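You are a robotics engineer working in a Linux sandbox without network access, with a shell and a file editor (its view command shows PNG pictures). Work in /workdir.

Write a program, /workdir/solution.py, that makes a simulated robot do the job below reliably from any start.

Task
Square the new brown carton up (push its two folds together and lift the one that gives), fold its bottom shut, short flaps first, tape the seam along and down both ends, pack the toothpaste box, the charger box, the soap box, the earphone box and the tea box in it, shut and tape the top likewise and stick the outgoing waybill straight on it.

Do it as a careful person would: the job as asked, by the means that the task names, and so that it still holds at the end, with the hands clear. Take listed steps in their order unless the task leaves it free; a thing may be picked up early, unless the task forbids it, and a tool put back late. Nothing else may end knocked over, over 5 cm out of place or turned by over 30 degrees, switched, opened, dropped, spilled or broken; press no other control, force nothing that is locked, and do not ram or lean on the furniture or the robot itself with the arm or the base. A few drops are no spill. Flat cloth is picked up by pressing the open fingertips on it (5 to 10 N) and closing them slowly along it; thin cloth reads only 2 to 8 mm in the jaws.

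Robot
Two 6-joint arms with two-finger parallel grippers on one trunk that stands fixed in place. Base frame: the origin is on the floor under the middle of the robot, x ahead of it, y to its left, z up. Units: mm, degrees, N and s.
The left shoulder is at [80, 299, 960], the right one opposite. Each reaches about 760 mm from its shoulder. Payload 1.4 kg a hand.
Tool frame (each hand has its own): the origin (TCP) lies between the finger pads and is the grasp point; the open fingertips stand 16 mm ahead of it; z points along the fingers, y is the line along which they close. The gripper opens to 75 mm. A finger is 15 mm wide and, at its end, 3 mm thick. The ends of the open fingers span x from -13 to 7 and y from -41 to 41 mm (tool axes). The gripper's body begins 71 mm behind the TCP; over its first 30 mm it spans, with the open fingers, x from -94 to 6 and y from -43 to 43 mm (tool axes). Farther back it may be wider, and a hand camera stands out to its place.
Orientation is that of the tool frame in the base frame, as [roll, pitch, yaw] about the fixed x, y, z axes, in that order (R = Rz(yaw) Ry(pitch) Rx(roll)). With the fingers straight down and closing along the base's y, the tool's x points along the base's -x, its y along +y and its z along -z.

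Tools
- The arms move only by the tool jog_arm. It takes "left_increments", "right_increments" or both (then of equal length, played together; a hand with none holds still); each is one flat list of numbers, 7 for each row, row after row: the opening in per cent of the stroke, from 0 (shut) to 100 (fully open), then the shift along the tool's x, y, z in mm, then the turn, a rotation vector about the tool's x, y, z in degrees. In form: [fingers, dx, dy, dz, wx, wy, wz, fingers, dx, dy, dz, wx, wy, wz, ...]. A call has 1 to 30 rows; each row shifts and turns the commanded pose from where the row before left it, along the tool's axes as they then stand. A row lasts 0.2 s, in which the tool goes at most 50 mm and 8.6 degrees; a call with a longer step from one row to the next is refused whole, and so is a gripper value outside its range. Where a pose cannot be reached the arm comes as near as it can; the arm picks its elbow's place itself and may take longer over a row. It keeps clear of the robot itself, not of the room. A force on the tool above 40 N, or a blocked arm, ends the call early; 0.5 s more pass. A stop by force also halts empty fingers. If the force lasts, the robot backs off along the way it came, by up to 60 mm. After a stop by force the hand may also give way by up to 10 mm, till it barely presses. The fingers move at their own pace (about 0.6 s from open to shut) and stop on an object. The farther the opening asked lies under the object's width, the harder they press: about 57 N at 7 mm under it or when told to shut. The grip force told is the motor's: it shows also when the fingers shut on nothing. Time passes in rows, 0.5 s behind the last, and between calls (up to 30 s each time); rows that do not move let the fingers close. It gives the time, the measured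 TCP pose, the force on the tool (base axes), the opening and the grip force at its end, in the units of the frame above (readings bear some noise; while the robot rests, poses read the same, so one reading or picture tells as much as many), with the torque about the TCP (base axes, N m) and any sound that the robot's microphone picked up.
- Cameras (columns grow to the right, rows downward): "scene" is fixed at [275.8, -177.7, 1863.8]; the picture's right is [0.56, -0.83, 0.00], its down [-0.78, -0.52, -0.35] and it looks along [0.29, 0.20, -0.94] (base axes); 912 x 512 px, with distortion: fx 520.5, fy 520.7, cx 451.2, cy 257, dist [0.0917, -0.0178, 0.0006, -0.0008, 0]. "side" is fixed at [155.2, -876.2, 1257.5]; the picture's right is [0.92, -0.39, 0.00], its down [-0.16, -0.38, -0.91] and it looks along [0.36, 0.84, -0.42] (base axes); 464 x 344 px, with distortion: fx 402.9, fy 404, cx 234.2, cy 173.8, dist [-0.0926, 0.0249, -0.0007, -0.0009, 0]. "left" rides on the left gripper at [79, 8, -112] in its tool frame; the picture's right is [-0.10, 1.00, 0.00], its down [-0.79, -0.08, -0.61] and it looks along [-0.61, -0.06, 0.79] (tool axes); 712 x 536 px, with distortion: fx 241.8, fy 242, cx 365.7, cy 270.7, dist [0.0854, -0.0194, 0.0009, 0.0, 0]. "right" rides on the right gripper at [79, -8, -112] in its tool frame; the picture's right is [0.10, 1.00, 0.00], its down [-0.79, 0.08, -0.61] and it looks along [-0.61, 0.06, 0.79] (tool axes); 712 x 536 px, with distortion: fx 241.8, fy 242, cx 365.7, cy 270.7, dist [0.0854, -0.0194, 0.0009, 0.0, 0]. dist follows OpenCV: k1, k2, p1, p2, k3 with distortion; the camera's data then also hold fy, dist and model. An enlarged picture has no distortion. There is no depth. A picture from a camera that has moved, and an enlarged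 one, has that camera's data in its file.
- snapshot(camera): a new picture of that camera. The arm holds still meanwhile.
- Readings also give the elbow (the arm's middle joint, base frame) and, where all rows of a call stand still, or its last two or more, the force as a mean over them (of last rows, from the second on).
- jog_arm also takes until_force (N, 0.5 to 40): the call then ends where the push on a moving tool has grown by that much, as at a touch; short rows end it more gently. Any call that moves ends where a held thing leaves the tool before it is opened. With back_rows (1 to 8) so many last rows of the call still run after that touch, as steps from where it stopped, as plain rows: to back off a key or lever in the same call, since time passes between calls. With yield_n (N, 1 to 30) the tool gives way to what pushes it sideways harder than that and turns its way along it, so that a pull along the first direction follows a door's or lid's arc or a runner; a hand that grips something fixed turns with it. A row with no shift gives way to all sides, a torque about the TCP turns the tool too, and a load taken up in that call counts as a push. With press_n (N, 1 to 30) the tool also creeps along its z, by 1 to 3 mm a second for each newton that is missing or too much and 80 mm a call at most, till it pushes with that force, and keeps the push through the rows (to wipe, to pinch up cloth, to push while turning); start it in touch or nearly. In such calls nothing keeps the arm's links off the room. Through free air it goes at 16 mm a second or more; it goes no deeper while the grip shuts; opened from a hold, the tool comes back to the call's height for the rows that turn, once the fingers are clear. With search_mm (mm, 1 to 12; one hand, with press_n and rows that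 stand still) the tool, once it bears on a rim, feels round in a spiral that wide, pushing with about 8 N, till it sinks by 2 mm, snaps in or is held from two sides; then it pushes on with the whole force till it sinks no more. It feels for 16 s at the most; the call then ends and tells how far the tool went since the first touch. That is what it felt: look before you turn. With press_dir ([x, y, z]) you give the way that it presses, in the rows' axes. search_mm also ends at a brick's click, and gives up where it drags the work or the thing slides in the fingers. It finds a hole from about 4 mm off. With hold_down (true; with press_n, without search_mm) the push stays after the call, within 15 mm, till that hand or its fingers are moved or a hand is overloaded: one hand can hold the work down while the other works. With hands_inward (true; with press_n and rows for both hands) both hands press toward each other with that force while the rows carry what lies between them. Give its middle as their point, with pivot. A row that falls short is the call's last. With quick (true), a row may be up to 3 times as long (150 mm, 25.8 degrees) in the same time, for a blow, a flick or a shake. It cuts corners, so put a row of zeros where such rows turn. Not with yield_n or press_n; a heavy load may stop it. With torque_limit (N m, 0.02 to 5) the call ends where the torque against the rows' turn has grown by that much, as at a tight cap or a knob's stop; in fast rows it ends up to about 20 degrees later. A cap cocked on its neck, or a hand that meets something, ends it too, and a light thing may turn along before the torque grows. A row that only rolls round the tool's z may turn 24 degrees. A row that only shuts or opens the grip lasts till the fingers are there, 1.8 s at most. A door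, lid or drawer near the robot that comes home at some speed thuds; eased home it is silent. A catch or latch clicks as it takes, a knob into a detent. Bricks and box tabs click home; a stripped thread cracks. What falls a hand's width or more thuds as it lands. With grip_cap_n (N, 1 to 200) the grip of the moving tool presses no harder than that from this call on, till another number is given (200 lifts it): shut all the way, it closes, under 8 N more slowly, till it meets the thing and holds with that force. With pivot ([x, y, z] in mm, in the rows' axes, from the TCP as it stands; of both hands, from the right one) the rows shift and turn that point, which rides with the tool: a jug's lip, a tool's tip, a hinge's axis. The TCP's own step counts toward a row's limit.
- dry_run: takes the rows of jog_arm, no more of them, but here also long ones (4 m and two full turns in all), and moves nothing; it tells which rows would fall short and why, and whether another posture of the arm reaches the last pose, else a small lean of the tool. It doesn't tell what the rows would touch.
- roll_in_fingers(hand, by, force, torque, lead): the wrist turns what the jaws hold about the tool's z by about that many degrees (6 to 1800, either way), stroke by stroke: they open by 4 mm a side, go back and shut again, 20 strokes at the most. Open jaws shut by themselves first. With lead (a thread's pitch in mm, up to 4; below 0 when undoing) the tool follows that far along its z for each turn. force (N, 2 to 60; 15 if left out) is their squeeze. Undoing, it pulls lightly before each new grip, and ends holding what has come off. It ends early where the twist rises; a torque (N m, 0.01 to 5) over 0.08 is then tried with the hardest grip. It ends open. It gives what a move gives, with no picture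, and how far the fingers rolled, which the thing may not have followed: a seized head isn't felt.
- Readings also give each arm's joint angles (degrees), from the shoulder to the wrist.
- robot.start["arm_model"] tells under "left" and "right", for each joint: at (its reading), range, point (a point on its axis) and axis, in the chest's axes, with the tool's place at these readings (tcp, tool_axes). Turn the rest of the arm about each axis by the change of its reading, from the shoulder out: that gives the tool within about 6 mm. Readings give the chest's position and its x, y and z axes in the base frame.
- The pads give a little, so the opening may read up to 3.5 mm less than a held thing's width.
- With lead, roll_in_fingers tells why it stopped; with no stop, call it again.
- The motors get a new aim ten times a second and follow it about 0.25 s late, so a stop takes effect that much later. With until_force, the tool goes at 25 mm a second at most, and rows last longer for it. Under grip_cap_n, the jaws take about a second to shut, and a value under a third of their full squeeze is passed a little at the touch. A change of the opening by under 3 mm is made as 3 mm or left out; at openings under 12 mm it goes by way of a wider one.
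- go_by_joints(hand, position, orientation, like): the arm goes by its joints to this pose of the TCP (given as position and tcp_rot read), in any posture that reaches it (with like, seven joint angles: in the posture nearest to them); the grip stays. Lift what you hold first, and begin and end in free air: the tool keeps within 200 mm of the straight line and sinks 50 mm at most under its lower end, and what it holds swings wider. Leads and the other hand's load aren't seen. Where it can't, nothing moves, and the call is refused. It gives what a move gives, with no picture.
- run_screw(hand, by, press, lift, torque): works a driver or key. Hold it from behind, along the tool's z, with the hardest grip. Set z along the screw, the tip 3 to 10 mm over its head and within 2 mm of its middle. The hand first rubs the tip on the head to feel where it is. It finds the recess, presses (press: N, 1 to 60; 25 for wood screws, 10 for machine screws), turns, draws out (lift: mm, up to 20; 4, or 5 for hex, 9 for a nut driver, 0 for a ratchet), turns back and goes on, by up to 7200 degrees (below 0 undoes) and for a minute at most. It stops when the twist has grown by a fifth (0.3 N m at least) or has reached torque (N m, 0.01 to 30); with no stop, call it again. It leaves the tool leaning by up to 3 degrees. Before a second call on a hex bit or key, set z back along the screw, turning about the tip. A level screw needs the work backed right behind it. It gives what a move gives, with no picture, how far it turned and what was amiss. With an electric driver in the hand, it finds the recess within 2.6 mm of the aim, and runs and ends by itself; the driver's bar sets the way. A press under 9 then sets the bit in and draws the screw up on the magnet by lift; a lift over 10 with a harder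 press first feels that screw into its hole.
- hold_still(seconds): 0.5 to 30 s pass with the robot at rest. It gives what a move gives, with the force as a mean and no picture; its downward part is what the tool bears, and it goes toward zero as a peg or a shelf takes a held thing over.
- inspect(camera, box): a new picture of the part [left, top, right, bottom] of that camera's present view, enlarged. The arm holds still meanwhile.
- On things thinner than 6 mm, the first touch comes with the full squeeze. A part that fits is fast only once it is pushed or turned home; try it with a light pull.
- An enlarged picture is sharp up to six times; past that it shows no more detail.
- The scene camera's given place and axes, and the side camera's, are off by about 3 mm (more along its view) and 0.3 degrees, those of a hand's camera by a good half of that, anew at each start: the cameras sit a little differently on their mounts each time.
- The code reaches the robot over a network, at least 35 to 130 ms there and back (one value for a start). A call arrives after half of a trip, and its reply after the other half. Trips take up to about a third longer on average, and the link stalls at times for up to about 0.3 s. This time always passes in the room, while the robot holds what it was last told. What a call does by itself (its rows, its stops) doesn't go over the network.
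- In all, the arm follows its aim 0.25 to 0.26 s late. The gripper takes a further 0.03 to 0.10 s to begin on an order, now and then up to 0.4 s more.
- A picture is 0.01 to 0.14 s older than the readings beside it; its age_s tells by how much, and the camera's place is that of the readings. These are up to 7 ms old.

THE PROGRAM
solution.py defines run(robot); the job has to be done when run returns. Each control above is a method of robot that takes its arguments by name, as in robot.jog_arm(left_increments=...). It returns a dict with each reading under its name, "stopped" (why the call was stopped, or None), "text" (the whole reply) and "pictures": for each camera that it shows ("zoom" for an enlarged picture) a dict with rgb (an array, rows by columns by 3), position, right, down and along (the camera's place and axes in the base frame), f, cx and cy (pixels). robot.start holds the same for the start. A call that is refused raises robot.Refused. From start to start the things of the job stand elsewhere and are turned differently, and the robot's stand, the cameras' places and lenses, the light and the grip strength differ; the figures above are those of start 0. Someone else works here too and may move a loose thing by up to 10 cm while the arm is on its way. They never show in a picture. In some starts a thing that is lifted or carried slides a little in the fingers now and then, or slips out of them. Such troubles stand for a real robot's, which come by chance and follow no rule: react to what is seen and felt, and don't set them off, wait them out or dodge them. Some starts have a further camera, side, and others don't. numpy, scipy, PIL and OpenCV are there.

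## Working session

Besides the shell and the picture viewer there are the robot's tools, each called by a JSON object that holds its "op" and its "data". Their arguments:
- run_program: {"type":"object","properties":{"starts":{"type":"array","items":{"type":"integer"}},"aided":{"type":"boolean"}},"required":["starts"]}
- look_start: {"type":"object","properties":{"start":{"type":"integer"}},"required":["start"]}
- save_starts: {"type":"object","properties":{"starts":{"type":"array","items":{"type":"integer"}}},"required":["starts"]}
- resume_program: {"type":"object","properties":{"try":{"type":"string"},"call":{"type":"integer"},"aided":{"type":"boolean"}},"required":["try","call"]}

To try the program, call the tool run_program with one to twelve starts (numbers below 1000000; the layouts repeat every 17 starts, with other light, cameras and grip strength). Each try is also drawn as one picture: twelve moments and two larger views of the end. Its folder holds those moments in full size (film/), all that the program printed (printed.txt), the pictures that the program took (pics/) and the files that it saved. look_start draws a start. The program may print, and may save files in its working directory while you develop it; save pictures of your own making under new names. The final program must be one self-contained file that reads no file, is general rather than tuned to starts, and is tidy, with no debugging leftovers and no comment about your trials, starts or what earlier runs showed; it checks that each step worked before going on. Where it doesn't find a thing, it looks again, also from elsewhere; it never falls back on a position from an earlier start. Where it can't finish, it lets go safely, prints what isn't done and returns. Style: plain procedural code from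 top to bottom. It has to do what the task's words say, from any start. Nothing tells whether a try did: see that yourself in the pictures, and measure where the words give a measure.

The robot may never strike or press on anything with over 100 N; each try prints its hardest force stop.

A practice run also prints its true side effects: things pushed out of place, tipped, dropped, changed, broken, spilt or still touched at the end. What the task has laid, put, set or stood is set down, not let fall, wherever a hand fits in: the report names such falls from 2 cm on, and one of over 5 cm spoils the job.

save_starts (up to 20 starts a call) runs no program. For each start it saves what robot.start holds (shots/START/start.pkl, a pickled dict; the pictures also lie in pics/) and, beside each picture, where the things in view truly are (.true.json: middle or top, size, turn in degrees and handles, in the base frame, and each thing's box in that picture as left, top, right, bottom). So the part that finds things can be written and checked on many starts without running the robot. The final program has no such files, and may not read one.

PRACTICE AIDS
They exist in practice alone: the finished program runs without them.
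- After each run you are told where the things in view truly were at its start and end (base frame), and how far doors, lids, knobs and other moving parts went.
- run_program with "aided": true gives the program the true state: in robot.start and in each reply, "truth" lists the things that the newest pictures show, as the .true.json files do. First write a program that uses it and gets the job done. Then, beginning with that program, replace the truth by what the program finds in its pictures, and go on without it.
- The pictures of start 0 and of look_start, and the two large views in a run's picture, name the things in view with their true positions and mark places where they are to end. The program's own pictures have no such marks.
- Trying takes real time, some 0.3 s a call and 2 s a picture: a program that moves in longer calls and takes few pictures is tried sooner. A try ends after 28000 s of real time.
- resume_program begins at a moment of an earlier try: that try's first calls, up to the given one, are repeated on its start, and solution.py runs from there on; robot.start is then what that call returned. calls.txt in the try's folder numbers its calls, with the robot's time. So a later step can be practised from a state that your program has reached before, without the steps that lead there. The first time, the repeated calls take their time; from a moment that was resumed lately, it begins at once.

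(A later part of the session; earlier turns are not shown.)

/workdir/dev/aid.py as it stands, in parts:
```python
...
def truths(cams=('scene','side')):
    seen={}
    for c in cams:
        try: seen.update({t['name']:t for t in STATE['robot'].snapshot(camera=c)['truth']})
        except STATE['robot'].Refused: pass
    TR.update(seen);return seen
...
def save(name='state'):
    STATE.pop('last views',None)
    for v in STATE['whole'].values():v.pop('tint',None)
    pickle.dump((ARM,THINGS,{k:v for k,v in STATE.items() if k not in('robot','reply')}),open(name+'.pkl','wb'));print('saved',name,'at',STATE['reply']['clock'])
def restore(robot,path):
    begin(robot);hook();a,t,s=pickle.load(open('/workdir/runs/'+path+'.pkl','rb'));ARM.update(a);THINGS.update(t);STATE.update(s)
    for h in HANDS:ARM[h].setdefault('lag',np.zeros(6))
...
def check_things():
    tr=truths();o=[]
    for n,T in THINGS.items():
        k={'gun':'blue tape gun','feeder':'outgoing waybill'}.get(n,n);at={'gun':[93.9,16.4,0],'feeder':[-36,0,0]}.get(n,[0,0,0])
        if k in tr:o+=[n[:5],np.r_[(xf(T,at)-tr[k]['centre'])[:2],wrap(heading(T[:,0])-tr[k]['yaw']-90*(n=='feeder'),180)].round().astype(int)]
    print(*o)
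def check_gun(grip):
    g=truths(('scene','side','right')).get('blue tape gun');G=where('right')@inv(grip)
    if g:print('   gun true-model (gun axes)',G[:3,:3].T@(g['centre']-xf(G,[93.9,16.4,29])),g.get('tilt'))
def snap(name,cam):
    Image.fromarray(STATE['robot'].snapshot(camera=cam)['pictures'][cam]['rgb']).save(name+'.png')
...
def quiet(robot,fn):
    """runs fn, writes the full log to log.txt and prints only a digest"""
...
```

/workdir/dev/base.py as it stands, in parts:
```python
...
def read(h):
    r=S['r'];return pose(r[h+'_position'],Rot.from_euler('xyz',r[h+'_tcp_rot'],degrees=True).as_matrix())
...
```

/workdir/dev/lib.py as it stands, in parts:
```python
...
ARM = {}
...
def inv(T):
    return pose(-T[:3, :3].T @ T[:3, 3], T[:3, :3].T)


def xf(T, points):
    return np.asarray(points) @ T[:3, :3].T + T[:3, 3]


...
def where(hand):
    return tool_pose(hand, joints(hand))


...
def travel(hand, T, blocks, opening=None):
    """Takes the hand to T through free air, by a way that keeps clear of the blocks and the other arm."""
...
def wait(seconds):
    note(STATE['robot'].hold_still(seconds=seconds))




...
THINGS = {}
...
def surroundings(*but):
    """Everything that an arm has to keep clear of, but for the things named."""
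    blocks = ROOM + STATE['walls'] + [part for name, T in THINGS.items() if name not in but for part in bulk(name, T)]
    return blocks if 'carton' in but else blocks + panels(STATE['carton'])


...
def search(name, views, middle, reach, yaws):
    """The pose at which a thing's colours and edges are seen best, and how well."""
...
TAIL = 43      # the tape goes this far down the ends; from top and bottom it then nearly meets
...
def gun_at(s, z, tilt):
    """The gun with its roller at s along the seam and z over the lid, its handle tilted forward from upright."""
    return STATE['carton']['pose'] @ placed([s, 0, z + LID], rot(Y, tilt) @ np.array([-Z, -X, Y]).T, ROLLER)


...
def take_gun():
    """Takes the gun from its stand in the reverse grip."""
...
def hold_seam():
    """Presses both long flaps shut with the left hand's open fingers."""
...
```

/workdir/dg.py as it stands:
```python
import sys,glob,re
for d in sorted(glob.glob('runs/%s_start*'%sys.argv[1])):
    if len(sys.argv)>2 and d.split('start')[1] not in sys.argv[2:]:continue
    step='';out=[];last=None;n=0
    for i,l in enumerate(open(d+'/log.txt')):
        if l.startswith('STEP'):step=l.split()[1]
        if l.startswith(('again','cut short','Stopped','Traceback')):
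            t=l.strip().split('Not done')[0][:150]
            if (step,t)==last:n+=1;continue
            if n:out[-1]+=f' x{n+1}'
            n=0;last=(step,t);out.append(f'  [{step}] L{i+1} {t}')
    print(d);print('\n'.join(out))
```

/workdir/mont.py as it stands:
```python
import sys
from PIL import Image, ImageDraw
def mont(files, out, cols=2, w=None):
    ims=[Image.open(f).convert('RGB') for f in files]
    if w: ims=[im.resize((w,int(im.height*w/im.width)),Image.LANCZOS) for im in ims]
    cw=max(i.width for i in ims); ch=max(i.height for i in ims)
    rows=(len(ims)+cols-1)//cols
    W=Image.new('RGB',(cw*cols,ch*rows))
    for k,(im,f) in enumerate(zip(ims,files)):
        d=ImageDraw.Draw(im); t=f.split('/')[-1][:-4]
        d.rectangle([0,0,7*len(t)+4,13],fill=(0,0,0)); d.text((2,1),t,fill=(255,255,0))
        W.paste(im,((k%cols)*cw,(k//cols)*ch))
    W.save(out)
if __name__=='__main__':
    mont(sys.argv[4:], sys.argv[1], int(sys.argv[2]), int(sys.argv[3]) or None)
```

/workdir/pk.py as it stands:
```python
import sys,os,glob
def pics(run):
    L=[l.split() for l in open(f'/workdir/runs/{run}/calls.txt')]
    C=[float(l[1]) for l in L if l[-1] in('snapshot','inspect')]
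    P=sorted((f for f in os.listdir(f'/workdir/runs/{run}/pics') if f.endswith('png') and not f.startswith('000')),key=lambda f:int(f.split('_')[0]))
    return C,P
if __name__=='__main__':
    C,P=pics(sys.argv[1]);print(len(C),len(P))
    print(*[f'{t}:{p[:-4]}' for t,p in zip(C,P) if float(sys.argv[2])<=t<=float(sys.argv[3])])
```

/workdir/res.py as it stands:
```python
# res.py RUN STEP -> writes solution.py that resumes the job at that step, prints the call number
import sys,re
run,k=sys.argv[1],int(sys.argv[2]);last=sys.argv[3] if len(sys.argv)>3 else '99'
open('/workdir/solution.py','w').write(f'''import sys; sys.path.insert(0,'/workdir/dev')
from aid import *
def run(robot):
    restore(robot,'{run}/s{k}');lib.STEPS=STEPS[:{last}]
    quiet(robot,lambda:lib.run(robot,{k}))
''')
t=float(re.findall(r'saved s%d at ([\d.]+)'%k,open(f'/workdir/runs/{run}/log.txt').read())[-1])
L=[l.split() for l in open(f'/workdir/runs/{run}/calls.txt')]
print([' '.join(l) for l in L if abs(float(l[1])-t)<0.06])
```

```bash
cd /workdir; python dg.py 131 | cut -c1-170; for s in 95 103; do echo == $s; grep -n "STEP 8" -A36 runs/131_start$s/log.txt | cut -c1-175; done
```

```text
runs/131_start100
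  [12] L243 again pick
  [21] L453 cut short: 6 stopped in row 5 (right hand): the held thing left the tool; the commanded pose is now the measured one
  [21] L454 again: stopped in row 5 (right hand): the held thing left the tool; the commanded pose is now the measured one
runs/131_start101
  [8] L185 again: the tape does not run from end to end
  [11] L290 again lower 6
  [21] L531 again: the waybill is not seen on the carton
  [21] L554 again: the feeder is not to be seen x3
  [21] L571 Stopped: the feeder is not to be seen. 
runs/131_start102
  [15] L305 again pick
runs/131_start103
  [8] L132 cut short: 5 stopped in row 1 (right hand): the force on the tool passed its limit at 40 N (the readings are from after the stop); the commanded pose 
  [8] L133 again: stopped in row 1 (right hand): the force on the tool passed its limit at 40 N (the readings are from after the stop); the commanded pose is now
  [8] L153 again: the tape does not stick
  [8] L154 again: no clear way for the right arm
  [8] L160 again: the right arm cannot reach [ 373. -353.  860.]
  [8] L161 Stopped: the right arm cannot reach [ 373. -353.  860.]. 
runs/131_start104
  [14] L288 again pick
  [15] L312 again lower 7
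runs/131_start95
  [8] L148 again: the tape does not stick
  [8] L149 cut short: 33 ["left hand out of reach, approached as far as the arm can: row 1 (row 1: the arm can't take that pose from this posture; short by 0.0 m
  [8] L154 again: no room to hold the gun x3
  [8] L165 Stopped: no room to hold the gun. 
runs/131_start98
  [14] L288 again lower 4
runs/131_start99
  [11] L226 again lower 12
  [13] L266 again lower 2
  [13] L268 again lower 12
  [20] L455 again pick
== 95
130:STEP 8 tape the bottom
131-  near gun 0.63 [-0.  2.] 0
132-hold the gun 27 0
133-  near gun 0.55 [1. 2.] 0
134-  alike 0.91 790.0
135-  alike 0.92 619.0
136-  gap 21.7 [ 0.4  0.2 -0.4]
137-hold the seam 71 45
138-  outline 160 1.0
139-held th 87.8 [399 -57 875] az 145 xz 0 Z [  0   0 100] fl [90 91 90 90] [-10   7  -7] [ -5   0 -10] give 121 39
140-saved gun at 582.9
141-  aside -30 0.09 | seen y -30 true roll -37 roller -62
142-  roll [-150.   -2.  -42.] 0
143-  roll [-144.   -1.  -39.] 0
144-  roll [-125.    1.  -43.] 0
145-  roll [-122.    0.  -44.] 0
146-  roll [-120.    1.  -43.] 0
147-  roll [-117.   -0.  -43.] 0
148-again: the tape does not stick
149-cut short: 33 ["left hand out of reach, approached as far as the arm can: row 1 (row 1: the arm can't take that pose from this posture; short by 0.0 mm and 5.0 degrees)"]
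150-  found [323.  54.] 168.1 84.7 [90. 90. 90. 90.  0.  0.  0.  0.] 0.84
151-rest th 87.4 [320  58 876] az 169 xz 0 Z [  0   0 100] fl [90 91 53 53] [-3  0  0] [0 1 0] give 2 5
152-  near gun 0.62 [ 3. -6.] 0
153-hold the gun -6 0
154-again: no room to hold the gun
155-  found [322.  54.] 168.1 84.5 [90. 90. 90. 90.  0.  0.  0.  0.] 0.88
156-rest th 87.4 [320  58 876] az 169 xz -0 Z [  0   0 100] fl [90 91 53 53] [-3  0  0] [-2  0 -2] give 2 4
157-  near gun 0.63 [-0.  0.] 0
158-hold the gun -6 0
159-again: no room to hold the gun
160-  found [322.  54.] 168.2 85.1 [90. 90. 90. 90.  0.  0.  0.  0.] 0.86
161-rest th 87.4 [320  58 876] az 169 xz -0 Z [  0   0 100] fl [90 91 53 53] [-4  0 -1] [-1  0  0] give 2 4
162-  near gun 0.63 [ 0. -0.] 0
163-hold the gun -7 0
164-again: no room to hold the gun
165-Stopped: no room to hold the gun. Not done: tape the bottom; lay the carton on its side; stand it on its bottom; pack the toothpaste box; pack the charger box; pack the so
== 103
125:STEP 8 tape the bottom
126-  near gun 0.6 [-3.  2.] -1
127-hold the gun 18 0
128-  near gun 0.63 [3. 2.] 0
129-  alike 0.94 645.0
130-  alike 0.9 531.0
131-  gap 30.4 [ 2.1  0.6 -0.6]
132-cut short: 5 stopped in row 1 (right hand): the force on the tool passed its limit at 40 N (the readings are from after the stop); the commanded pose is now the measured o
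133-again: stopped in row 1 (right hand): the force on the tool passed its limit at 40 N (the readings are from after the stop); the commanded pose is now the measured one
134-  found [392. -59.] 147.9 88.7 [90. 90. 53. 53.  0.  0.  0.  0.] 0.99
135-rest th 89.4 [386 -58 875] az 148 xz 0 Z [  0   0 100] fl [91 90 53 53] [-2  1  1] [0 0 1] give 2 3
136-  near gun 0.57 [-4.  5.] -4
137-hold the gun 18 0
138-  near gun 0.64 [4. 3.] 0
139-  alike 0.91 669.0
140-  alike 0.92 527.0
141-  gap 22.6 [7.4 4.6 6.4]
142-hold the seam 71 45
143-  outline 160 0.81
144-held th 88.7 [385 -59 875] az 149 xz 0 Z [  0   0 100] fl [91 91 90 90] [-8  5 -7] [-2 -3 -9] give 116 32
145-saved gun at 564.3
146-  aside 10 0.04 | seen y 8 true roll -25 roller -54
147-  roll [-150.   -0.  -42.] 0
148-  roll [-141.   -1.  -40.] 0
149-  roll [-128.    1.  -43.] 0
150-  roll [-125.    1.  -43.] 0
151-  roll [-122.    1.  -43.] 0
152-  roll [-120.    0.  -44.] 0
153-again: the tape does not stick
154-again: no clear way for the right arm
155-  found [421. -41.] 137.4 112.1 [90. 90. 90. 90.  0.  0.  0.  0.] 0.32
156-  found [358.  16.] -171.8 88.1 [90. 90. 90. 90.  0.  0.  0.  0.] 0.74
157-rest th 87.4 [295 186 876] az -173 xz 0 Z [  0   0 100] fl [91 90 53 52] [ 1 -1  0] [ 0 -2  1] give 4 3
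158-  near gun 0.61 [16.  8.] -8
159-hold the gun 0 1
160-again: the right arm cannot reach [ 373. -353.  860.]
161-Stopped: the right arm cannot reach [ 373. -353.  860.]. Not done: tape the bottom; lay the carton on its side; stand it on its bottom; pack the toothpaste box; pack the c
```

```bash
cd /workdir && for d in runs/1{18,23,29,31}_start*; do echo $(basename $d) $(grep -A1 "saved gun" $d/log.txt | grep aside | sed 's/  aside//; s/| seen y//; s/true roll//; s/roller//' | tr '\n' ';') $(grep "^hold the gun" $d/log.txt | cut -d' ' -f4,5 | tr '\n' ';'); done; python pk.py 131_start95 545 600; python pk.py 131_start103 490 580; grep -n "saved s8" runs/131_start{95,103}/log.txt
```

```text
118_start51 -4 0.5 -3 -7 -9; -2 0.48 -0 -4 -6; 32 1;42 3;
118_start52 2 0.05 1 -26 -60; -7 0.23 -8 4 -13; -1 0.27 -2 -2 -3; -4 0.26 -4 -6 -6; 10 0;12 1;6 0;7 0;
118_start53 5 0.31 5 6 4; 6 0.57 7 3 2; 3 0.57 3 1 1; 5 0.58 6 2 1; 7 0.58 8 4 4; 35 0;39 3;35 4;34 3;34 3;
118_start54 -9 0.32 -10 -8 -16; 1 0.34 -0 -5 -5; 4 0.3 4 3 3; 16 0;17 0;30 1;
118_start55 -1 0.45 -0 -5 -7; 20 0;
118_start56 -22 0.26 -22 -20 -30; -7 0.51 -8 -11 -13; 15 0;31 1;
118_start59 -6 0.44 -6 -9 -10; -1 0.56 0 -4 -5; 37 0;39 3;
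118_start60 -8 0.29 -8 -14 -14; 12 0;
123_start61 -21 0.28 -21 -13 -25; -3 0.22 -4 -5 -6; 18 0;18 0;26 3;
123_start62 5 0.44 5 1 -0; 6 0.54 5 2 1; 34 0;28 3;
123_start69 -26 0.12 -27 -15 -31; -4 0.23 -4 -6 -10; 14 0;25 3;
123_start70 3 0.42 3 2 -0; 4 0.54 4 1 -1; 33 0;32 4;34 4;34 4;34 4;
123_start74 5 0.42 4 3 2; 5 0.38 5 2 2; 27 0;27 3;
123_start75 -9 0.41 -9 -13 -14; -7 0.51 -7 -12 -11; 19 0;29 3;
123_start76 -4 0.48 -4 -9 -10; -3 0.47 -4 -11 -12; 30 0;24 2;
123_start77 -12 0.4 -13 -18 -20; -10 0.37 -11 -17 -19; 23 0;24 2;
129_start82 -3 0.23 -2 -6 -8; 0 0.23 -2 -8 -9; 8 0;8 0;20 2;
129_start83 -5 0.43 -6 -10 -11; -4 0.42 -6 -11 -10; 31 0;26 3;
129_start84 -30 0.2 -29 -12 -34; -3 0.19 -3 -3 -7; 34 2;25 5;24 5;
129_start85 -4 0.44 -1 1 2; 0 0.39 1 -3 -3; 31 0;41 5;
129_start86 0 0.43 -0 -2 -3; 0 0.43 -1 -5 -6; 40 4;30 3;
129_start87 -1 0.5 -1 -3 -5; 2 0.48 3 0 0; 34 1;38 5;
129_start88 3 0.51 2 0 -1; 5 0.56 5 2 2; 20 0;25 3;
129_start89 5 0.46 4 -0 -0; 4 0.48 4 1 1; 26 0;30 3;
131_start100 -1 0.46 -1 -5 -4; -2 0.47 -2 -5 -6; 24 0;24 2;
131_start101 -23 0.21 -24 -11 -27; -27 0.19 -27 -14 -33; 2 0.44 2 -2 -4; 35 0;34 0;31 4;
131_start102 -2 0.41 -3 -5 -7; -3 0.43 -4 -7 -8; 39 1;29 3;
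131_start103 10 0.04 8 -25 -54; 18 0;18 0;0 1;
131_start104 0 0.44 1 -1 -1; 6 0.41 6 4 4; 38 0;30 3;
131_start95 -30 0.09 -30 -37 -62; 27 0;-6 0;-6 0;-7 0;
131_start98 3 0.5 2 1 -1; 1 0.51 3 0 1; 38 0;22 2;
131_start99 0 0.36 -1 -6 -8; -6 0.41 -7 -12 -13; 16 0;27 3;
190 190
549.7:474_right 559.2:478_right 559.3:479_scene 565.5:486_right 570.9:492_right 579.5:498_zoom 583.0:500_scene 583.1:501_side 592.3:507_zoom 592.4:508_scene 592.5:509_side
187 187
494.0:419_zoom 494.3:420_scene 494.4:421_side 498.5:424_right 503.2:427_right 503.3:428_scene 507.5:432_right 515.1:440_right 531.0:452_zoom 531.2:453_scene 531.4:454_side 535.4:457_right 540.3:460_right 540.4:461_scene 546.9:468_right 552.6:474_right 560.8:479_zoom 564.4:481_scene 564.5:482_side 579.2:489_zoom 579.4:490_scene 579.5:491_side
runs/131_start95/log.txt:129:saved s8 at 544.4
runs/131_start103/log.txt:124:saved s8 at 493.9
```

```bash
cd /workdir && p=runs/131_start95/pics; q=runs/131_start103/pics; python mont.py view/m.png 3 520 $p/492_right.png $p/501_side.png $p/507_zoom.png $q/440_right.png $q/474_right.png $q/489_zoom.png; awk '$1>559 && $1<593' runs/131_start95/trace.txt | cut -c1-150
```

```text
561.1 follow<reach_round<pick r at [ 574 -291  808] off [0 2 1] give 5 F [-4 -2  1] gap 56.7
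561.9 settle<reach_round<pick r at [ 573 -292  803] off [ 0  1 -4] give 8 F [9 1 1] gap 56.7
562.6 settle<reach_round<pick r at [ 572 -293  804] off [-1  0 -3] give 10 F [ 6  0 -2] gap 56.7
563.4 settle<reach_round<pick r at [ 571 -292  807] off [-2  0  0] give 10 F [-3  0  0] gap 56.7
564.2 settle<reach_round<pick r at [ 573 -293  808] off [0 0 1] give 11 F [ 2  1 -1] gap 56.7
566.9 follow<reach_round<pick r at [ 577 -292  785] off [3 0 6] give 8 F [-2  0  1] gap 56.7
568.1 follow<reach_round<pick r at [ 578 -293  766] off [5 0 7] give 10 F [-2 -1  2] gap 56.7
568.9 settle<reach_round<pick r at [ 568 -293  757] off [-5  0 -2] give 9 F [1 0 2] gap 56.7
569.6 settle<reach_round<pick r at [ 574 -293  759] off [0 0 0] give 3 F [-8 -1  1] gap 56.7
572.7 fingers<pick<take_gun r at [ 574 -292  759] off [0 0 0] give 3 F [-4  1  0] gap 21.7
574.5 follow<pick<take_gun r at [ 567 -293  818] off [ -7   0 -11] give 40 F [ 0  0 -7] gap 21.7
577.8 travel<hold_seam<tape_seam l at [364 -33 993] off [ 2  1 -2] give 6 F [-2  3  0] gap 52.8
578.6 settle<hold_seam<tape_seam l at [362 -35 993] off [ 0 -1 -2] give 6 F [ 3 -2  0] gap 52.8
579.4 settle<hold_seam<tape_seam l at [363 -34 996] off [0 0 1] give 5 F [ 3 -3  1] gap 52.8
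582.9 follow<hold_seam<tape_seam l at [353 -27 928] off [-10   7  -7] give 121 F [ 0  0 21] gap 52.5
589.0 travel<lay_tape<tape_seam r at [ 522 -156  876] off [-11   1 -11] give 41 F [ 4  0 -2] gap 21.7
589.8 settle<lay_tape<tape_seam r at [ 528 -157  880] off [-6  0 -7] give 53 F [ 0  2 -9] gap 21.7
590.6 settle<lay_tape<tape_seam r at [ 536 -156  889] off [3 0 2] give 51 F [ 0  1 -7] gap 21.7
591.4 settle<lay_tape<tape_seam r at [ 535 -156  889] off [2 0 2] give 48 F [ 2  1 -6] gap 21.7
592.2 settle<lay_tape<tape_seam r at [ 534 -157  889] off [1 0 2] give 47 F [ 1  0 -8] gap 21.7
```

View /workdir/view/m.png

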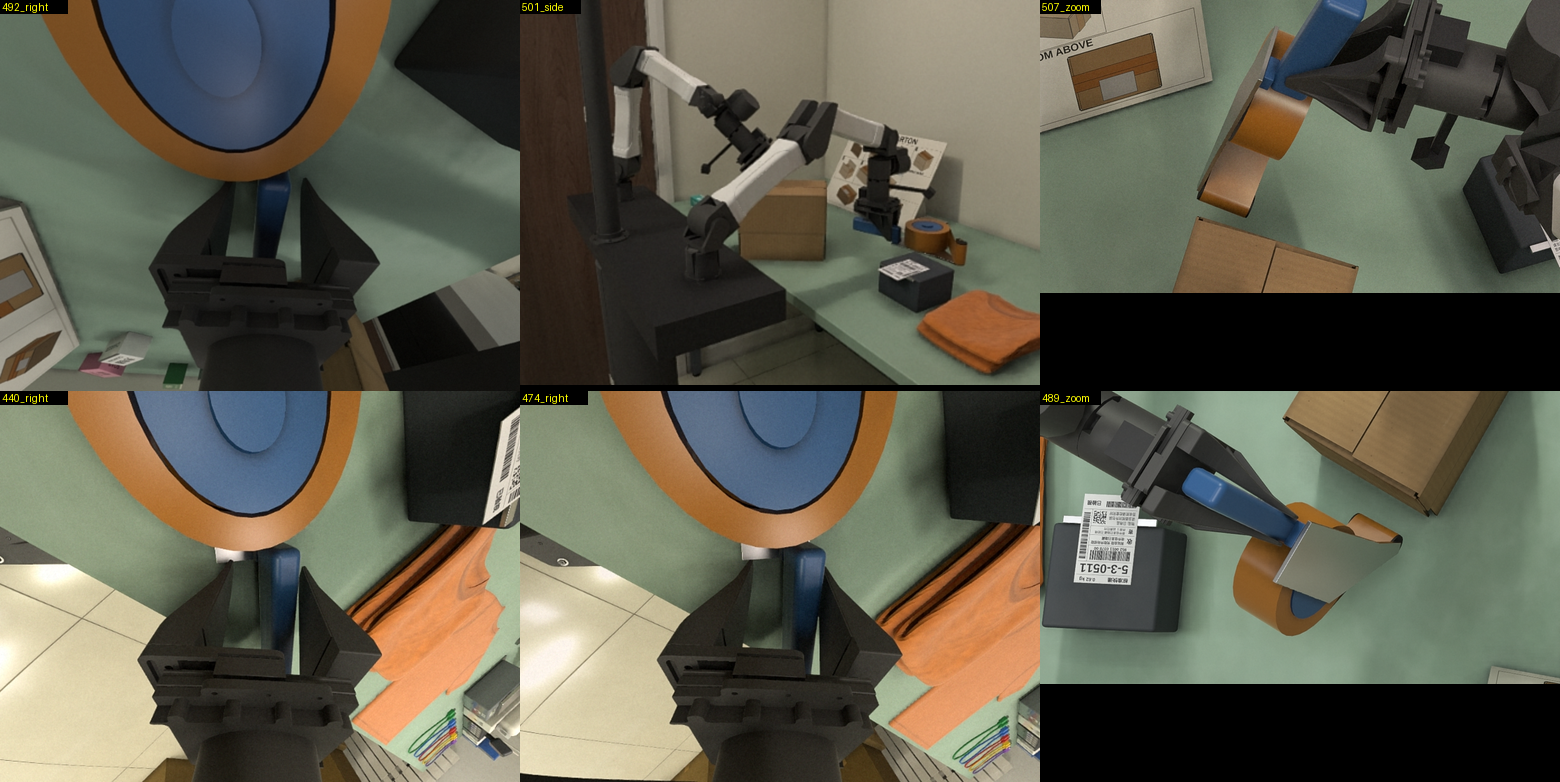

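```bash
cd /workdir && ls runs/131_start95/pics | sed -n 1,12p; ls runs/131_start95/pics | grep "^50[01]"; cat > e3.py <<'EOF'
import glob,re
for d in sorted(glob.glob('runs/1[23][139]_start*')+glob.glob('runs/118_start*'),key=lambda d:int(d.split('start')[1])%17):
    try:L=[l for l in open(d+'/trace.txt') if 'follow<pick<take_gun' in l or 'follow<pick<move_gun' in l or 'fingers<pick<take_gun' in l]
    except Exception:continue
    o=[]
    for l in L:
        m=re.search(r'(\w+)<pick<(\w+) r at \[(.*?)\] off \[(.*?)\] give (\d+) F \[(.*?)\] gap ([\d.]+)',l)
        if m and m[1]=='follow':o.append(f"{m[2][:4]} {m[4].split()[2]} F{m[6].split()[2]} g{m[7]}")
    print(int(d.split('start')[1])%17,d[5:],' | '.join(o))
EOF
python e3.py
```

```text
000_left.json
000_left.png
000_right.json
000_right.png
000_scene.json
000_scene.png
000_side.json
000_side.png
003_scene.json
003_scene.png
004_zoom.json
004_zoom.png
500_scene.json
500_scene.png
501_side.json
501_side.png
0 129_start85 move -6 F-8 g21.8 | take -2 F-6 g21.8 | take -4 F-7 g21.8 | move -1 F-7 g21.8
0 131_start102 move -6 F-8 g21.9 | take 0 F-6 g21.9 | take 2 F-7 g21.9 | move -2 F-7 g21.9
0 118_start51 move -7 F-7 g21.8 | take -2 F-6 g21.8 | take -3 F-9 g21.8 | move -1 F-7 g21.9
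1 129_start86 move -7 F-7 g21.8 | take -1 F-8 g21.8 | take -1 F-6 g21.8 | move 1 F-6 g21.8
1 123_start69 move -3 F-7 g22.0 | take -6 F-7 g22.0 | take 1 F-8 g22.0 | move 2 F-8 g22.0
1 131_start103 move -6 F-7 g21.8 | take -6 F-7 g21.8
1 118_start52 move -5 F-7 g21.8 | take -10 F-6 g21.8 | take 0 F-6 g21.8 | take -1 F-6 g21.8 | take 1 F-8 g21.8
2 129_start87 move -7 F-8 g21.8 | take -7 F-6 g21.8 | take -13 F-6 g21.8 | move -9 F-8 g21.8
2 123_start70 move -8 F-7 g21.9 | take -8 F-7 g21.9 | take -5 F-4 g68.1 | take -4 F-3 g68.1 | take -4 F-1 g68.1 | take -12 F-7 g21.9 | move -7 F-7 g21.9
2 131_start104 move -8 F-8 g22.0 | take -4 F-6 g22.0 | take -5 F-6 g22.0 | move -6 F-7 g22.0
2 118_start53 move -7 F-6 g21.8 | take -10 F-6 g21.8 | take -10 F-7 g21.8 | take -8 F-7 g21.8 | take -7 F-6 g21.8 | take -12 F-6 g21.8
3 129_start88 move -1 F-7 g21.8 | take -7 F-6 g21.8 | take -6 F-6 g21.8 | move -5 F-6 g21.8
3 118_start54 move 2 F-2 g68.0 | move 1 F-8 g21.8 | take -9 F-6 g21.8 | take -1 F-7 g21.8 | take -7 F-6 g21.8 | move -5 F-7 g21.8
4 129_start89 move 0 F-8 g21.8 | take -10 F-6 g21.8 | take -8 F-6 g21.8 | move -5 F-7 g21.8
4 118_start55 move -2 F-9 g21.8 | take -9 F-7 g21.8
5 118_start56 move -2 F-7 g21.6 | take -7 F-6 g21.6 | take -9 F-6 g22.0 | move -12 F-8 g21.6
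6 123_start74 move -3 F-7 g21.8 | take -6 F-7 g21.8 | take -7 F-7 g21.8 | move -5 F-6 g21.8
7 123_start75 move -1 F-7 g21.8 | take -1 F-5 g21.8 | take 0 F-7 g21.8 | move 1 F-6 g21.8
8 123_start76 move 1 F-7 g21.7 | take -8 F-7 g21.7 | take -12 F-6 g21.7 | move -10 F-6 g21.7
8 118_start59 move -2 F-6 g21.8 | take -10 F-7 g21.8 | take -7 F-7 g21.8 | move -7 F-7 g21.8
9 123_start77 move -1 F-6 g21.7 | take -7 F-7 g21.7 | take -5 F-8 g21.7 | move -11 F-7 g21.7
9 118_start60 move 0 F-10 g21.8 | take 0 F-7 g21.8
10 123_start61 move -2 F-8 g21.9 | take 2 F-4 g68.0 | take -2 F-7 g21.9 | take -1 F-6 g21.9 | move -1 F-8 g21.9
10 131_start95 move -3 F-7 g21.7 | take -11 F-7 g21.7
11 123_start62 move -5 F-9 g21.8 | take -11 F-6 g21.8 | take -9 F-6 g21.8
13 131_start98 move -7 F-8 g21.7 | take -7 F-7 g21.7 | take -6 F-6 g21.7 | move -7 F-6 g21.7
14 129_start82 move -2 F-7 g22.0 | take 5 F-2 g68.0 | take -5 F-7 g22.0 | take -10 F-6 g22.0 | move -8 F-7 g22.0
14 131_start99 move -2 F-7 g21.8 | take -9 F-6 g21.8 | take -8 F-6 g21.8 | move 1 F-1 g56.2 | move -25 F-7 g21.8
15 129_start83 move 0 F-6 g22.0 | take 0 F-7 g21.8 | take 1 F-7 g21.8 | move 0 F-7 g21.8
15 131_start100 move -1 F-8 g21.8 | take 2 F-7 g21.8 | take 0 F-7 g21.8 | move -1 F-5 g21.8
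16 131_start101 move -7 F-7 g21.8 | take -2 F-6 g21.8 | take -3 F-7 g21.8 | take -1 F-7 g22.0 | move 0 F-8 g21.8
16 129_start84 move -7 F-9 g21.8 | move -1 F-8 g21.8 | take -11 F-7 g21.8 | take -3 F-9 g21.8 | move -1 F-7 g21.8
```

```bash
cd /workdir && sed -n 80,120p dev/aid.py; for s in 95 101 103; do python res.py 131_start$s 8; done; cat > solution.py <<'EOF'
import sys,os; sys.path.insert(0,'/workdir/dev')
from aid import *
def run(robot):
    S=open('/workdir/which').read().strip()
    restore(robot,f'131_start{S}/s8')
    def go():
        f0,t0=lib.fingers,lib.travel
        def fg(rows=3,**o):
            if o.get('right')==0:
                check_things();g=truths(('scene','side','right')).get('blue tape gun');print('handle',g['handles'],'tcp',where('right')[:3,3],'model',xf(THINGS['gun'],[0,0,0]))
            f0(rows,**o)
            if o.get('right')==0: check_things()
        lib.fingers=fg
        grip=take_gun();check_gun(grip);snap('a','right')
        wait(5);check_gun(grip)
        hold_seam();check_gun(grip)
        s0=lib.send
        def sd(tracks,openings=None,**o):
            n=len(tracks['right'])
            for k in range(0,n,5):
                s0({'right':tracks['right'][k:k+5]},openings,**o);ARM['right']['lag']*=0;print(where('right')[:3,3].round(),(where('right')@inv(grip))[:3,2].round(1),end='');check_gun(grip)
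        lib.send=sd
        travel('right', gun_at(-165, -TAIL, 0) @ grip, surroundings())
    quiet(robot,go)
EOF
echo 95 > which
```

```text
        k=np.argmax(np.minimum(sc,10)+20*((poses[:,:3,:3]@SIGHT)@(-s*C[:3,0])))
        travel(hand,poses[k],surroundings(),100);wait(.6)
        shots(tag+'end',target,110,(hand,));park(hand)
def fix_things(names=None,limit=30):
    tr=truths()
    for n in names or BOXES:
        if n in tr and n in THINGS and np.linalg.norm(THINGS[n][:2,3]-tr[n]['centre'][:2])>limit:
            THINGS[n]=pose([*tr[n]['centre'][:2],TABLE],rot(Z,tr[n]['yaw']));print('fixed',n)
def inside():
    b=true_carton();tr=truths(('scene','left'));C=inv(b['pose'])
    print('inside',*[(n[:3],(xf(C,tr[n]['centre'])+[0,0,47]).round().astype(int).tolist(),round(wrap(tr[n]['yaw']-heading(b['pose'][:3,0]),180)),tr[n].get('tilt')) for n in BOXES if n in tr and n not in THINGS])
def lab(tag,cams=('scene',),hand='right'):
    t=truths(('scene','side','right')).get('outgoing waybill')
    print(tag,t and (t['centre'],t['yaw'],t.get('tilt'),t['foot_top_z']),'gap',finger_gap('right'),off_aim('right').round(1),*debug_sounds())
    shots(tag,t['centre'] if t else xf(where('right'),[0,0,40]),100,cams)
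    if hand:shots2(tag,hand,t['centre'] if t else xf(where('right'),[0,0,40]))
def shots2(tag,hand,P):
    v=look(hand,np.array(P,float),90);Image.fromarray(v['rgb']).save(tag+'_hand.png')
lib.lab=lab

import builtins,io
def quiet(robot,fn):
    """runs fn, writes the full log to log.txt and prints only a digest"""
    hook();f=open('log.txt','w',buffering=1);L=[]
    def pr(*a,**k):
        b=io.StringIO();builtins.print(*a,file=b,**k);t=b.getvalue();f.write(t);L.append(t)
    lib.print=pr;globals()['print']=pr
    import sys
    tf=open('trace.txt','w',buffering=1);send0=lib.send
    def send(tracks,*a,**k):
        ok=None
        try:send0(tracks,*a,**k);ok=True
        finally:note_trace(tracks,ok)
    def note_trace(tracks,ok):
        fr=sys._getframe(2);names=[]
        while fr and len(names)<3:
            if fr.f_code.co_name not in('<lambda>','run'):names.append(fr.f_code.co_name)
            fr=fr.f_back
        r=STATE['reply']
        tf.write('%.1f %s %s\n'%(r['clock'],'<'.join(names),' | '.join('%s at %s off %s give %d F %s gap %.1f'%(h[0],xf(where(h),ARM[h]['point']).round().astype(int),off_aim(h).round().astype(int),np.linalg.norm(ARM[h]['sent'][:3,3]-reading(h)[:3,3]),np.round(r[h+'_contact_force']).astype(int),finger_gap(h)) for h in tracks)+('' if ok else ' CUT')))
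    lib.send=send
['437 544.4 s jog_arm', '438 544.4 s inspect']
['418 519.4 s jog_arm']
['391 493.9 s jog_arm']
```

{"op": "resume_program", "data": {"try": "131_start95", "call": 438, "aided": true}}

```text
start 95: the program ran to its end; ended at 601 s after 72 calls; force stops 0; side effects: send carton back bottom is still touched; send carton front bottom is still touched; send gun is still touched; picture: runs/132_start95/film.png
truly, at the start (base frame, mm): new brown carton middle [478.0, 118.0, 752.0], turned -89.0 degrees; toothpaste box middle [331.0, 329.0, 767.0], turned -89.0 degrees; new brown carton inside top [433.0, 118.0, 828.0], turned -89.0 degrees; charger box middle [673.0, 205.0, 767.0], turned 64.0 degrees; soap box middle [715.0, 365.0, 765.0], turned 126.0 degrees; earphone box middle [451.0, 366.0, 764.0], turned -98.0 degrees; tea box middle [541.0, 412.0, 770.0], turned -83.0 degrees; outgoing waybill middle [457.0, -440.0, 825.0], turned -91.0 degrees; new brown carton back bottom flap middle [391.0, -33.0, 761.0], turned to 0.0 degrees (shut 90.0, open 0.0); new brown carton right bottom flap middle [395.0, -68.0, 754.0], turned to -0.0 degrees (shut 90.0, open 0.0); new brown carton left bottom flap middle [392.0, 152.0, 758.0], turned to 0.0 degrees (shut 90.0, open 0.0); new brown carton front bottom flap middle [389.0, 117.0, 752.0], turned to 0.0 degrees (shut 90.0, open 0.0); new brown carton back wall middle [480.0, -31.0, 761.0], turned to 178.0 degrees (shut 90.0, open 0.0); new brown carton right wall middle [480.0, -67.0, 754.0], turned to 2.0 degrees (shut 90.0, open 0.0); door lever middle [139.0, 572.0, 1021.0], turned to -0.0 degrees (shut 0.0, open 40.0); new brown carton left wall middle [477.0, 154.0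, 758.0], turned to 2.0 degrees (shut 90.0, open 0.0)
truly, at the end (base frame, mm): new brown carton middle [353.0, -119.0, 876.0], turned -35.0 degrees; toothpaste box middle [358.0, 397.0, 767.0], turned 91.0 degrees; new brown carton inside top [397.0, -56.0, 921.0], turned -35.0 degrees; charger box middle [673.0, 205.0, 767.0], turned 64.0 degrees; soap box middle [715.0, 365.0, 765.0], turned 126.0 degrees; earphone box middle [451.0, 366.0, 764.0], turned -98.0 degrees; tea box middle [541.0, 412.0, 770.0], turned -83.0 degrees; outgoing waybill middle [457.0, -440.0, 825.0], turned -91.0 degrees; new brown carton left bottom flap middle [339.0, -16.0, 923.0], turned to 90.3 degrees (shut 90.0, open 0.0); new brown carton front bottom flap middle [375.0, -87.0, 927.0], turned to 90.3 degrees (shut 90.0, open 0.0); blue tape gun middle [590.0, -156.0, 1012.0], turned 68.0 degrees; new brown carton back bottom flap middle [425.0, -28.0, 927.0], turned to 90.3 degrees (shut 90.0, open 0.0); new brown carton left wall middle [309.0, 7.0, 876.0], turned to 87.6 degrees (shut 90.0, open 0.0); new brown carton back wall middle [447.0, 3.0, 876.0], turned to 92.4 degrees (shut 90.0, open 0.0); new brown carton right bottom flap middle [461.0, -99.0, 922.0], turned to 91.3 degrees (shut 90.0, open 0.0); new brown carton left top flap middle [309.0, 6.0, 791.0], turned to 1.1 degrees (shut 90.0, open 0.0)
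truly, parts that move: new brown carton back bottom flap turns from 90 (shut) to 0 (open) degrees: 0 at the start, -10.8 to 90.4 on the way, 90.3 at the end; new brown carton right bottom flap turns from 90 (shut) to 0 (open) degrees: -0 at the start, -0.3 to 150.8 on the way, 91.3 at the end; new brown carton left bottom flap turns from 90 (shut) to 0 (open) degrees: 0 at the start, 0 to 151 on the way, 90.3 at the end; new brown carton front bottom flap turns from 90 (shut) to 0 (open) degrees: 0 at the start, 0 to 90.4 on the way, 90.3 at the end; new brown carton back wall turns from 90 (shut) to 0 (open) degrees: 178 at the start, 45 to 178 on the way, 92.4 at the end; new brown carton right wall turns from 90 (shut) to 0 (open) degrees: 2 at the start, 2 to 135 on the way, 87.9 at the end; door lever turns from 0 (shut) to 40 (open) degrees: -0 at the start, -0 to -0 on the way, -0 at the end; new brown carton left wall turns from 90 (shut) to 0 (open) degrees: 2 at the start, 2 to 135 on the way, 87.6 at the end
handle [[566.0, -238.0, 779.0]] tcp [ 576.3 -294.8  775.4] model [ 560.1 -255.3  750. ]
[ 604. -274.  864.] [-0.3 -0.2  0.9][ 633. -246.  905.] [-0.5 -0.3  0.8][ 644. -211.  944.] [-0.6 -0.5  0.6][ 629. -193.  990.] [-0.7 -0.6  0.4][ 576. -177. 1056.] [-0.6 -0.8  0.1][ 560. -175. 1067.] [-0.6 -0.8  0. ] | cuts 0 retries 0 |    gun true-model (gun axes) [  2.   -1.7 -37.3] 102
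```

```bash
cd /workdir && cut -c1-200 runs/132_start95/log.txt
```

```text
  near gun 0.63 [-0.  2.] 0
hold the gun 27 0
  near gun 0.54 [0. 3.] 0
  alike 0.91 789.0
  alike 0.92 633.0
soap  [-1 -8  0] earph [-7 -3  0] tea b [ 0 -7 -2] feede [-10 -13   0] charg [-5 -5  0] gun [ -7 -18   0] tooth [ 1 -2 -1]
soap  [-1 -8  0] earph [-7 -3  0] tea b [ 0 -7 -2] feede [-10 -13   0] charg [-5 -5  0] gun [-10 -18   0] tooth [ 1 -2 -1]
  gap 21.7 [3.3 0.1 2.2]
   gun true-model (gun axes) [-16.1  12.7  -5.4] 1
   gun true-model (gun axes) [-16.2  13.4  -4.9] 1
hold the seam 71 45
  outline 160 1.0
held th 87.6 [400 -57 875] az 145 xz 0 Z [  0   0 100] fl [90 91 90 90] [-9  7 -8] [-3 -1 -2] give 122 36
   gun true-model (gun axes) [-15.9  13.   -4.2] 2
   gun true-model (gun axes) [-16.8   7.3 -32.3] 27
   gun true-model (gun axes) [-15.    1.1 -36. ] 46
   gun true-model (gun axes) [-11.3  -4.3 -37.4] 64
   gun true-model (gun axes) [ -4.9  -6.2 -38.3] 82
   gun true-model (gun axes) [  1.   -2.7 -37.5] 100
   gun true-model (gun axes) [  2.   -1.7 -37.3] 102
```

```bash
cd /workdir && awk '$1>592 && $1<640' runs/131_start95/trace.txt | cut -c1-165; echo; awk '$1>585 && $1<630' runs/131_start103/trace.txt | cut -c1-165; grep -n "STEP 8" -A75 runs/131_start101/log.txt | grep -v "alike\|near" | cut -c1-130 | head -64
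```

```text
592.2 settle<lay_tape<tape_seam r at [ 534 -157  889] off [1 0 2] give 47 F [ 1  0 -8] gap 21.7
594.1 follow<roll<lay_tape r at [ 522 -146  888] off [1 1 1] give 39 F [ 5  1 -4] gap 21.7 | l at [352 -28 927] off [-11   6  -8] give 121 F [-1  2 20] gap 52.5
595.0 follow<roll<lay_tape r at [ 517 -144  891] off [ 4 -2  4] give 35 F [ 6 -1 -4] gap 21.7 | l at [352 -28 927] off [-11   6  -8] give 121 F [-1  1 21] gap 52.5
596.0 follow<roll<lay_tape r at [ 500 -134  887] off [-1 -1  0] give 32 F [ 7 -3 -4] gap 21.7 | l at [353 -29 928] off [-10   5  -7] give 117 F [-2  2 20] gap 52.5
597.0 follow<roll<lay_tape r at [ 498 -132  886] off [-1  0 -1] give 41 F [ 9 -4 -2] gap 21.7 | l at [354 -28 929] off [-9  6 -6] give 109 F [-3  4 21] gap 52.5
597.9 follow<roll<lay_tape r at [ 496 -131  887] off [-2  0  0] give 50 F [10 -6 -3] gap 21.7 | l at [354 -29 929] off [-9  4 -6] give 106 F [-5  6 20] gap 52.5
598.7 follow<roll<lay_tape r at [ 494 -129  887] off [-1  1  0] give 60 F [12 -6 -3] gap 21.7 | l at [355 -29 930] off [-7  5 -5] give 103 F [-4  4 22] gap 52.5
600.7 follow<back_off<recover l at [355 -32 942] off [ 0 -3 12] give 16 F [-1  2  4] gap 52.8
603.5 fingers<back_off<recover l at [366 -43 961] off [0 0 0] give 2 F [0 0 0] gap 72.1 CUT
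605.1 follow<back_off<recover r at [407 -91 872] off [-9  1 -7] give 18 F [ 1 -1 -3] gap 21.7
606.5 follow<back_off<recover r at [ 396 -122  874] off [-5  1 -6] give 23 F [ 2  0 -5] gap 21.7
607.7 follow<back_off<recover r at [ 396 -122  900] off [-4  1 -5] give 30 F [ 1  0 -6] gap 21.7
611.0 travel<park<recover l at [201 300 994] off [-2  0  0] give 3 F [ 1 -2  0] gap 72.1
621.1 travel<put<recover r at [ 607 -488  805] off [ 2 -4 12] give 8 F [-2  0 -2] gap 21.7
621.9 settle<put<recover r at [ 607 -490  804] off [ 2 -6 11] give 6 F [1 1 0] gap 21.7
622.7 settle<put<recover r at [ 608 -489  800] off [ 3 -5  7] give 9 F [3 1 0] gap 21.7
623.5 settle<put<recover r at [ 608 -489  799] off [ 3 -5  6] give 10 F [6 1 0] gap 21.7
624.3 settle<put<recover r at [ 608 -487  798] off [ 3 -3  5] give 12 F [-10  -1  -1] gap 21.7
626.1 follow<put<recover r at [ 607 -484  761] off [ 2  0 13] give 22 F [-1  0  5] gap 21.7
627.1 let_go<put<recover r at [ 575 -294  770] off [ 2 -1 11] give 21 F [-4  0  6] gap 21.7
628.7 fingers<let_go<put r at [ 574 -293  764] off [ 1 -1  5] give 15 F [-2  0  2] gap 51.8
630.5 follow<put<recover r at [ 574 -293  842] off [ 1  0 -2] give 11 F [ 3  1 -2] gap 51.8
634.6 travel<park<recover r at [ 203 -299  994] off [0 1 0] give 5 F [3 1 3] gap 51.8
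635.5 travel<park<withdraw l at [200 300 994] off [-3  0  0] give 2 F [1 0 0] gap 72.1
636.2 travel<park<withdraw r at [ 203 -299  994] off [0 1 0] give 5 F [2 1 2] gap 51.8

585.4 follow<roll<lay_tape r at [ 493 -123  886] off [ 0 -1 -1] give 59 F [ 7 -5 -4] gap 21.8 | l at [348 -32 928] off [-5  3 -7] give 97 F [-5  5 20] gap 52.3
587.6 follow<back_off<recover l at [347 -36 939] off [-1 -3 11] give 17 F [-2  1  6] gap 52.6
589.2 fingers<back_off<recover l at [349 -37 940] off [ 0 -5 12] give 19 F [-3  4  6] gap 71.8
590.6 follow<back_off<recover l at [333 -23 962] off [ 4 -4  9] give 13 F [ 1 -2  1] gap 71.8
591.9 follow<back_off<recover l at [330 -19 982] off [1 0 4] give 4 F [ 1  0 -2] gap 71.8
593.3 follow<back_off<recover r at [401 -89 875] off [-14   1  -7] give 21 F [-4  0 -3] gap 21.8
594.7 follow<back_off<recover r at [ 394 -120  878] off [-6  2 -6] give 27 F [ 5  2 -4] gap 21.8
595.9 follow<back_off<recover r at [ 397 -121  904] off [-4  0 -5] give 33 F [ 1  1 -6] gap 21.8
598.8 travel<park<recover l at [205 299 995] off [ 2 -1  1] give 5 F [ 2 -1  2] gap 71.8
602.5 follow<back_off<recover r at [ 394 -120  901] off [-3  2 -3] give 14 F [-1  0 -1] gap 21.8
603.9 follow<back_off<recover r at [ 378 -151  900] off [-5  3 -6] give 24 F [ 7  0 -5] gap 21.8
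605.1 follow<back_off<recover r at [ 379 -151  926] off [-4  2 -5] give 30 F [ 1  1 -6] gap 21.8
606.0 travel<park<recover l at [205 299 995] off [ 2 -1  1] give 5 F [2 0 0] gap 71.8
622.7 travel<put<recover r at [ 492 -241  856] off [ -8   3 -13] give 19 F [-2  0 -3] gap 21.8
623.6 settle<put<recover r at [ 498 -244  864] off [-2  0 -5] give 39 F [ 1  0 -7] gap 21.8
624.4 settle<put<recover r at [ 500 -245  870] off [ 1 -1  1] give 30 F [ 5 -1 -6] gap 21.8
625.2 settle<put<recover r at [ 499 -244  871] off [ 0 -1  2] give 24 F [ 1  0 -2] gap 21.8
626.0 settle<put<recover r at [ 498 -242  867] off [-2  2 -2] give 28 F [-3  1 -3] gap 21.8
627.9 follow<put<recover r at [ 541 -248  814] off [27 -1 36] give 12 F [-3 -3  2] gap 21.8
629.4 let_go<put<recover r at [ 383 -359  767] off [26  0  8] give 27 F [-1  0  2] gap 21.8
129:STEP 8 tape the bottom
131-hold the gun 35 0
135-  gap 22.0 [4.6 2.3 3.4]
136-hold the seam 71 45
137-  outline 160 0.94
138-held th 88.3 [410 -45 875] az 146 xz 0 Z [  0   0 100] fl [91 90 90 89] [-7  9 -8] [2 2 2] give 113 22
139-saved gun at 548.8
140-  aside -23 0.21 | seen y -24 true roll -11 roller -27
141-  roll [-157.   -2.  -40.] 0
142-  roll [-144.   -0.  -40.] 0
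143-  roll [-125.    2.  -40.] 0  rip
144-  roll [-122.    1.  -43.] 0
145-  roll [-122.    1.  -34.] 0  rip
146-  roll [-123.   -0.  -18.] 0  rip
147-  roll [-122.    0.    0.] 0
148-  roll [-110.   -2.   11.] 0
149-  roll [-98.   2.  12.] 2
150-  roll [-96.   2.  11.] 3  rip
151-  roll [-95.   1.  10.] 4
152-  roll [-83.   1.  10.] 8  rip
153-  roll [-57.   1.   9.] 12  rip
154-  roll [-32.   2.   9.] 17  rip
155-first part th 88.3 [410 -46 875] az 146 xz 0 Z [  0   0 100] fl [91 91 90 90] [-7  7 -8] [-2 -1  0] give 115 39
156-hold the lid 45 713
157-  aside 19 0.13 | seen y 21 true roll 13 roller -5
158-  roll [-5.  1.  9.] 25  rip
159-  roll [19. -2.  9.] 31  rip
160-  aside 21 0.09 | seen y 19 true roll 11 roller -8
161-  roll [43. -0.  9.] 37  rip
162-  roll [67. -0.  9.] 43  rip
163-  aside 23 0.18 | seen y 23 true roll 11 roller -6
164-  roll [84.  8.  8.] 49  rip
165-second part th 88.3 [410 -45 875] az 146 xz 0 Z [  0   0 100] fl [91 91 90 90] [1 1 0] [  5 -13  -1] give 70 24
166-saved edge at 600.3
167-  roll [128.  -4.  -7.] 52
168-  roll [126.  -7.  -2.] 52
169-  roll [133.  -5.   6.] 54
170-  roll [142.  -5.  -5.] 54
171-  roll [140.  -2. -19.] 54
172-  roll [130.  -1. -20.] 54
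173-  roll [126.  -1. -18.] 54
174-  roll [123.  -0. -17.] 54
175-  roll [123.  -4. -26.] 54
176-  roll [123.  -3. -36.] 54
177-  roll [123.  -4. -42.] 54
178-far wall th 88.3 [410 -45 875] az 146 xz 0 Z [  0   0 100] fl [91 90 90 90] [-1  1  0] [2 3 3] give 79 30
179-  roll [131.  -2. -40.] 54
180-  roll [150.   3. -43.] 45
181-  roll [184.   3. -23.] 35  snap
182-  roll [199.   3.   6.] 30
183-  roll [201.   4.  41.] 30
184-cut th 88.3 [410 -46 875] az 146 xz 0 Z [  0   0 100] fl [91 90 90 90] [ 0 -2  3] [-2 -3 -9] give 8 46
185-again: the tape does not run from end to end
186-  found [412. -52.] 146.0 87.6 [90. 90. 90. 90.  0.  0.  0.  0.] 0.98
187-rest th 88.3 [409 -46 875] az 146 xz 0 Z [  1   0 100] fl [91 90 90 90] [-4 -1 -2] [ 0  0 -1] give 3 5
189-hold the gun 34 0
193-  gap 22.3 [0.8 3.8 3.3]
194-hold the seam 71 45
195-  outline 160 0.98
196-held th 88.3 [409 -47 875] az 146 xz 0 Z [  0   0 100] fl [91 90 90 90] [-12  12 -10] [-5  4 -3] give 109 24
197-saved gun at 693.4
198-  aside -27 0.19 | seen y -27 true roll -14 roller -33
199-  roll [-152.   -3.  -43.] 0
200-  roll [-140.   -1.  -41.] 0
```

```bash
cd /workdir && cat > e4.py <<'EOF'
import sys,re,subprocess
from pk import pics
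from PIL import Image,ImageDraw
ims=[]
for run in sys.argv[1:]:
    C,P=pics(run)
    T=[float(l.split()[0]) for l in open(f'runs/{run}/trace.txt') if 'fingers<pick<take_gun' in l and 'gap 2' in l]
    t=T[0];k=max(i for i,(c,p) in enumerate(zip(C,P)) if c<t and 'right' in p)
    im=Image.open(f'runs/{run}/pics/{P[k]}').crop((236,150,486,400)).resize((375,375));ImageDraw.Draw(im).text((3,3),run,fill='yellow');ims.append(im)
W=Image.new('RGB',(375*4,375*((len(ims)+3)//4)))
for i,im in enumerate(ims):W.paste(im,(375*(i%4),375*(i//4)))
W.save('view/m.png')
EOF
python e4.py 131_start95 131_start101 129_start84 123_start69 131_start98 131_start104 131_start100 129_start88
```

```text
(no output)
```

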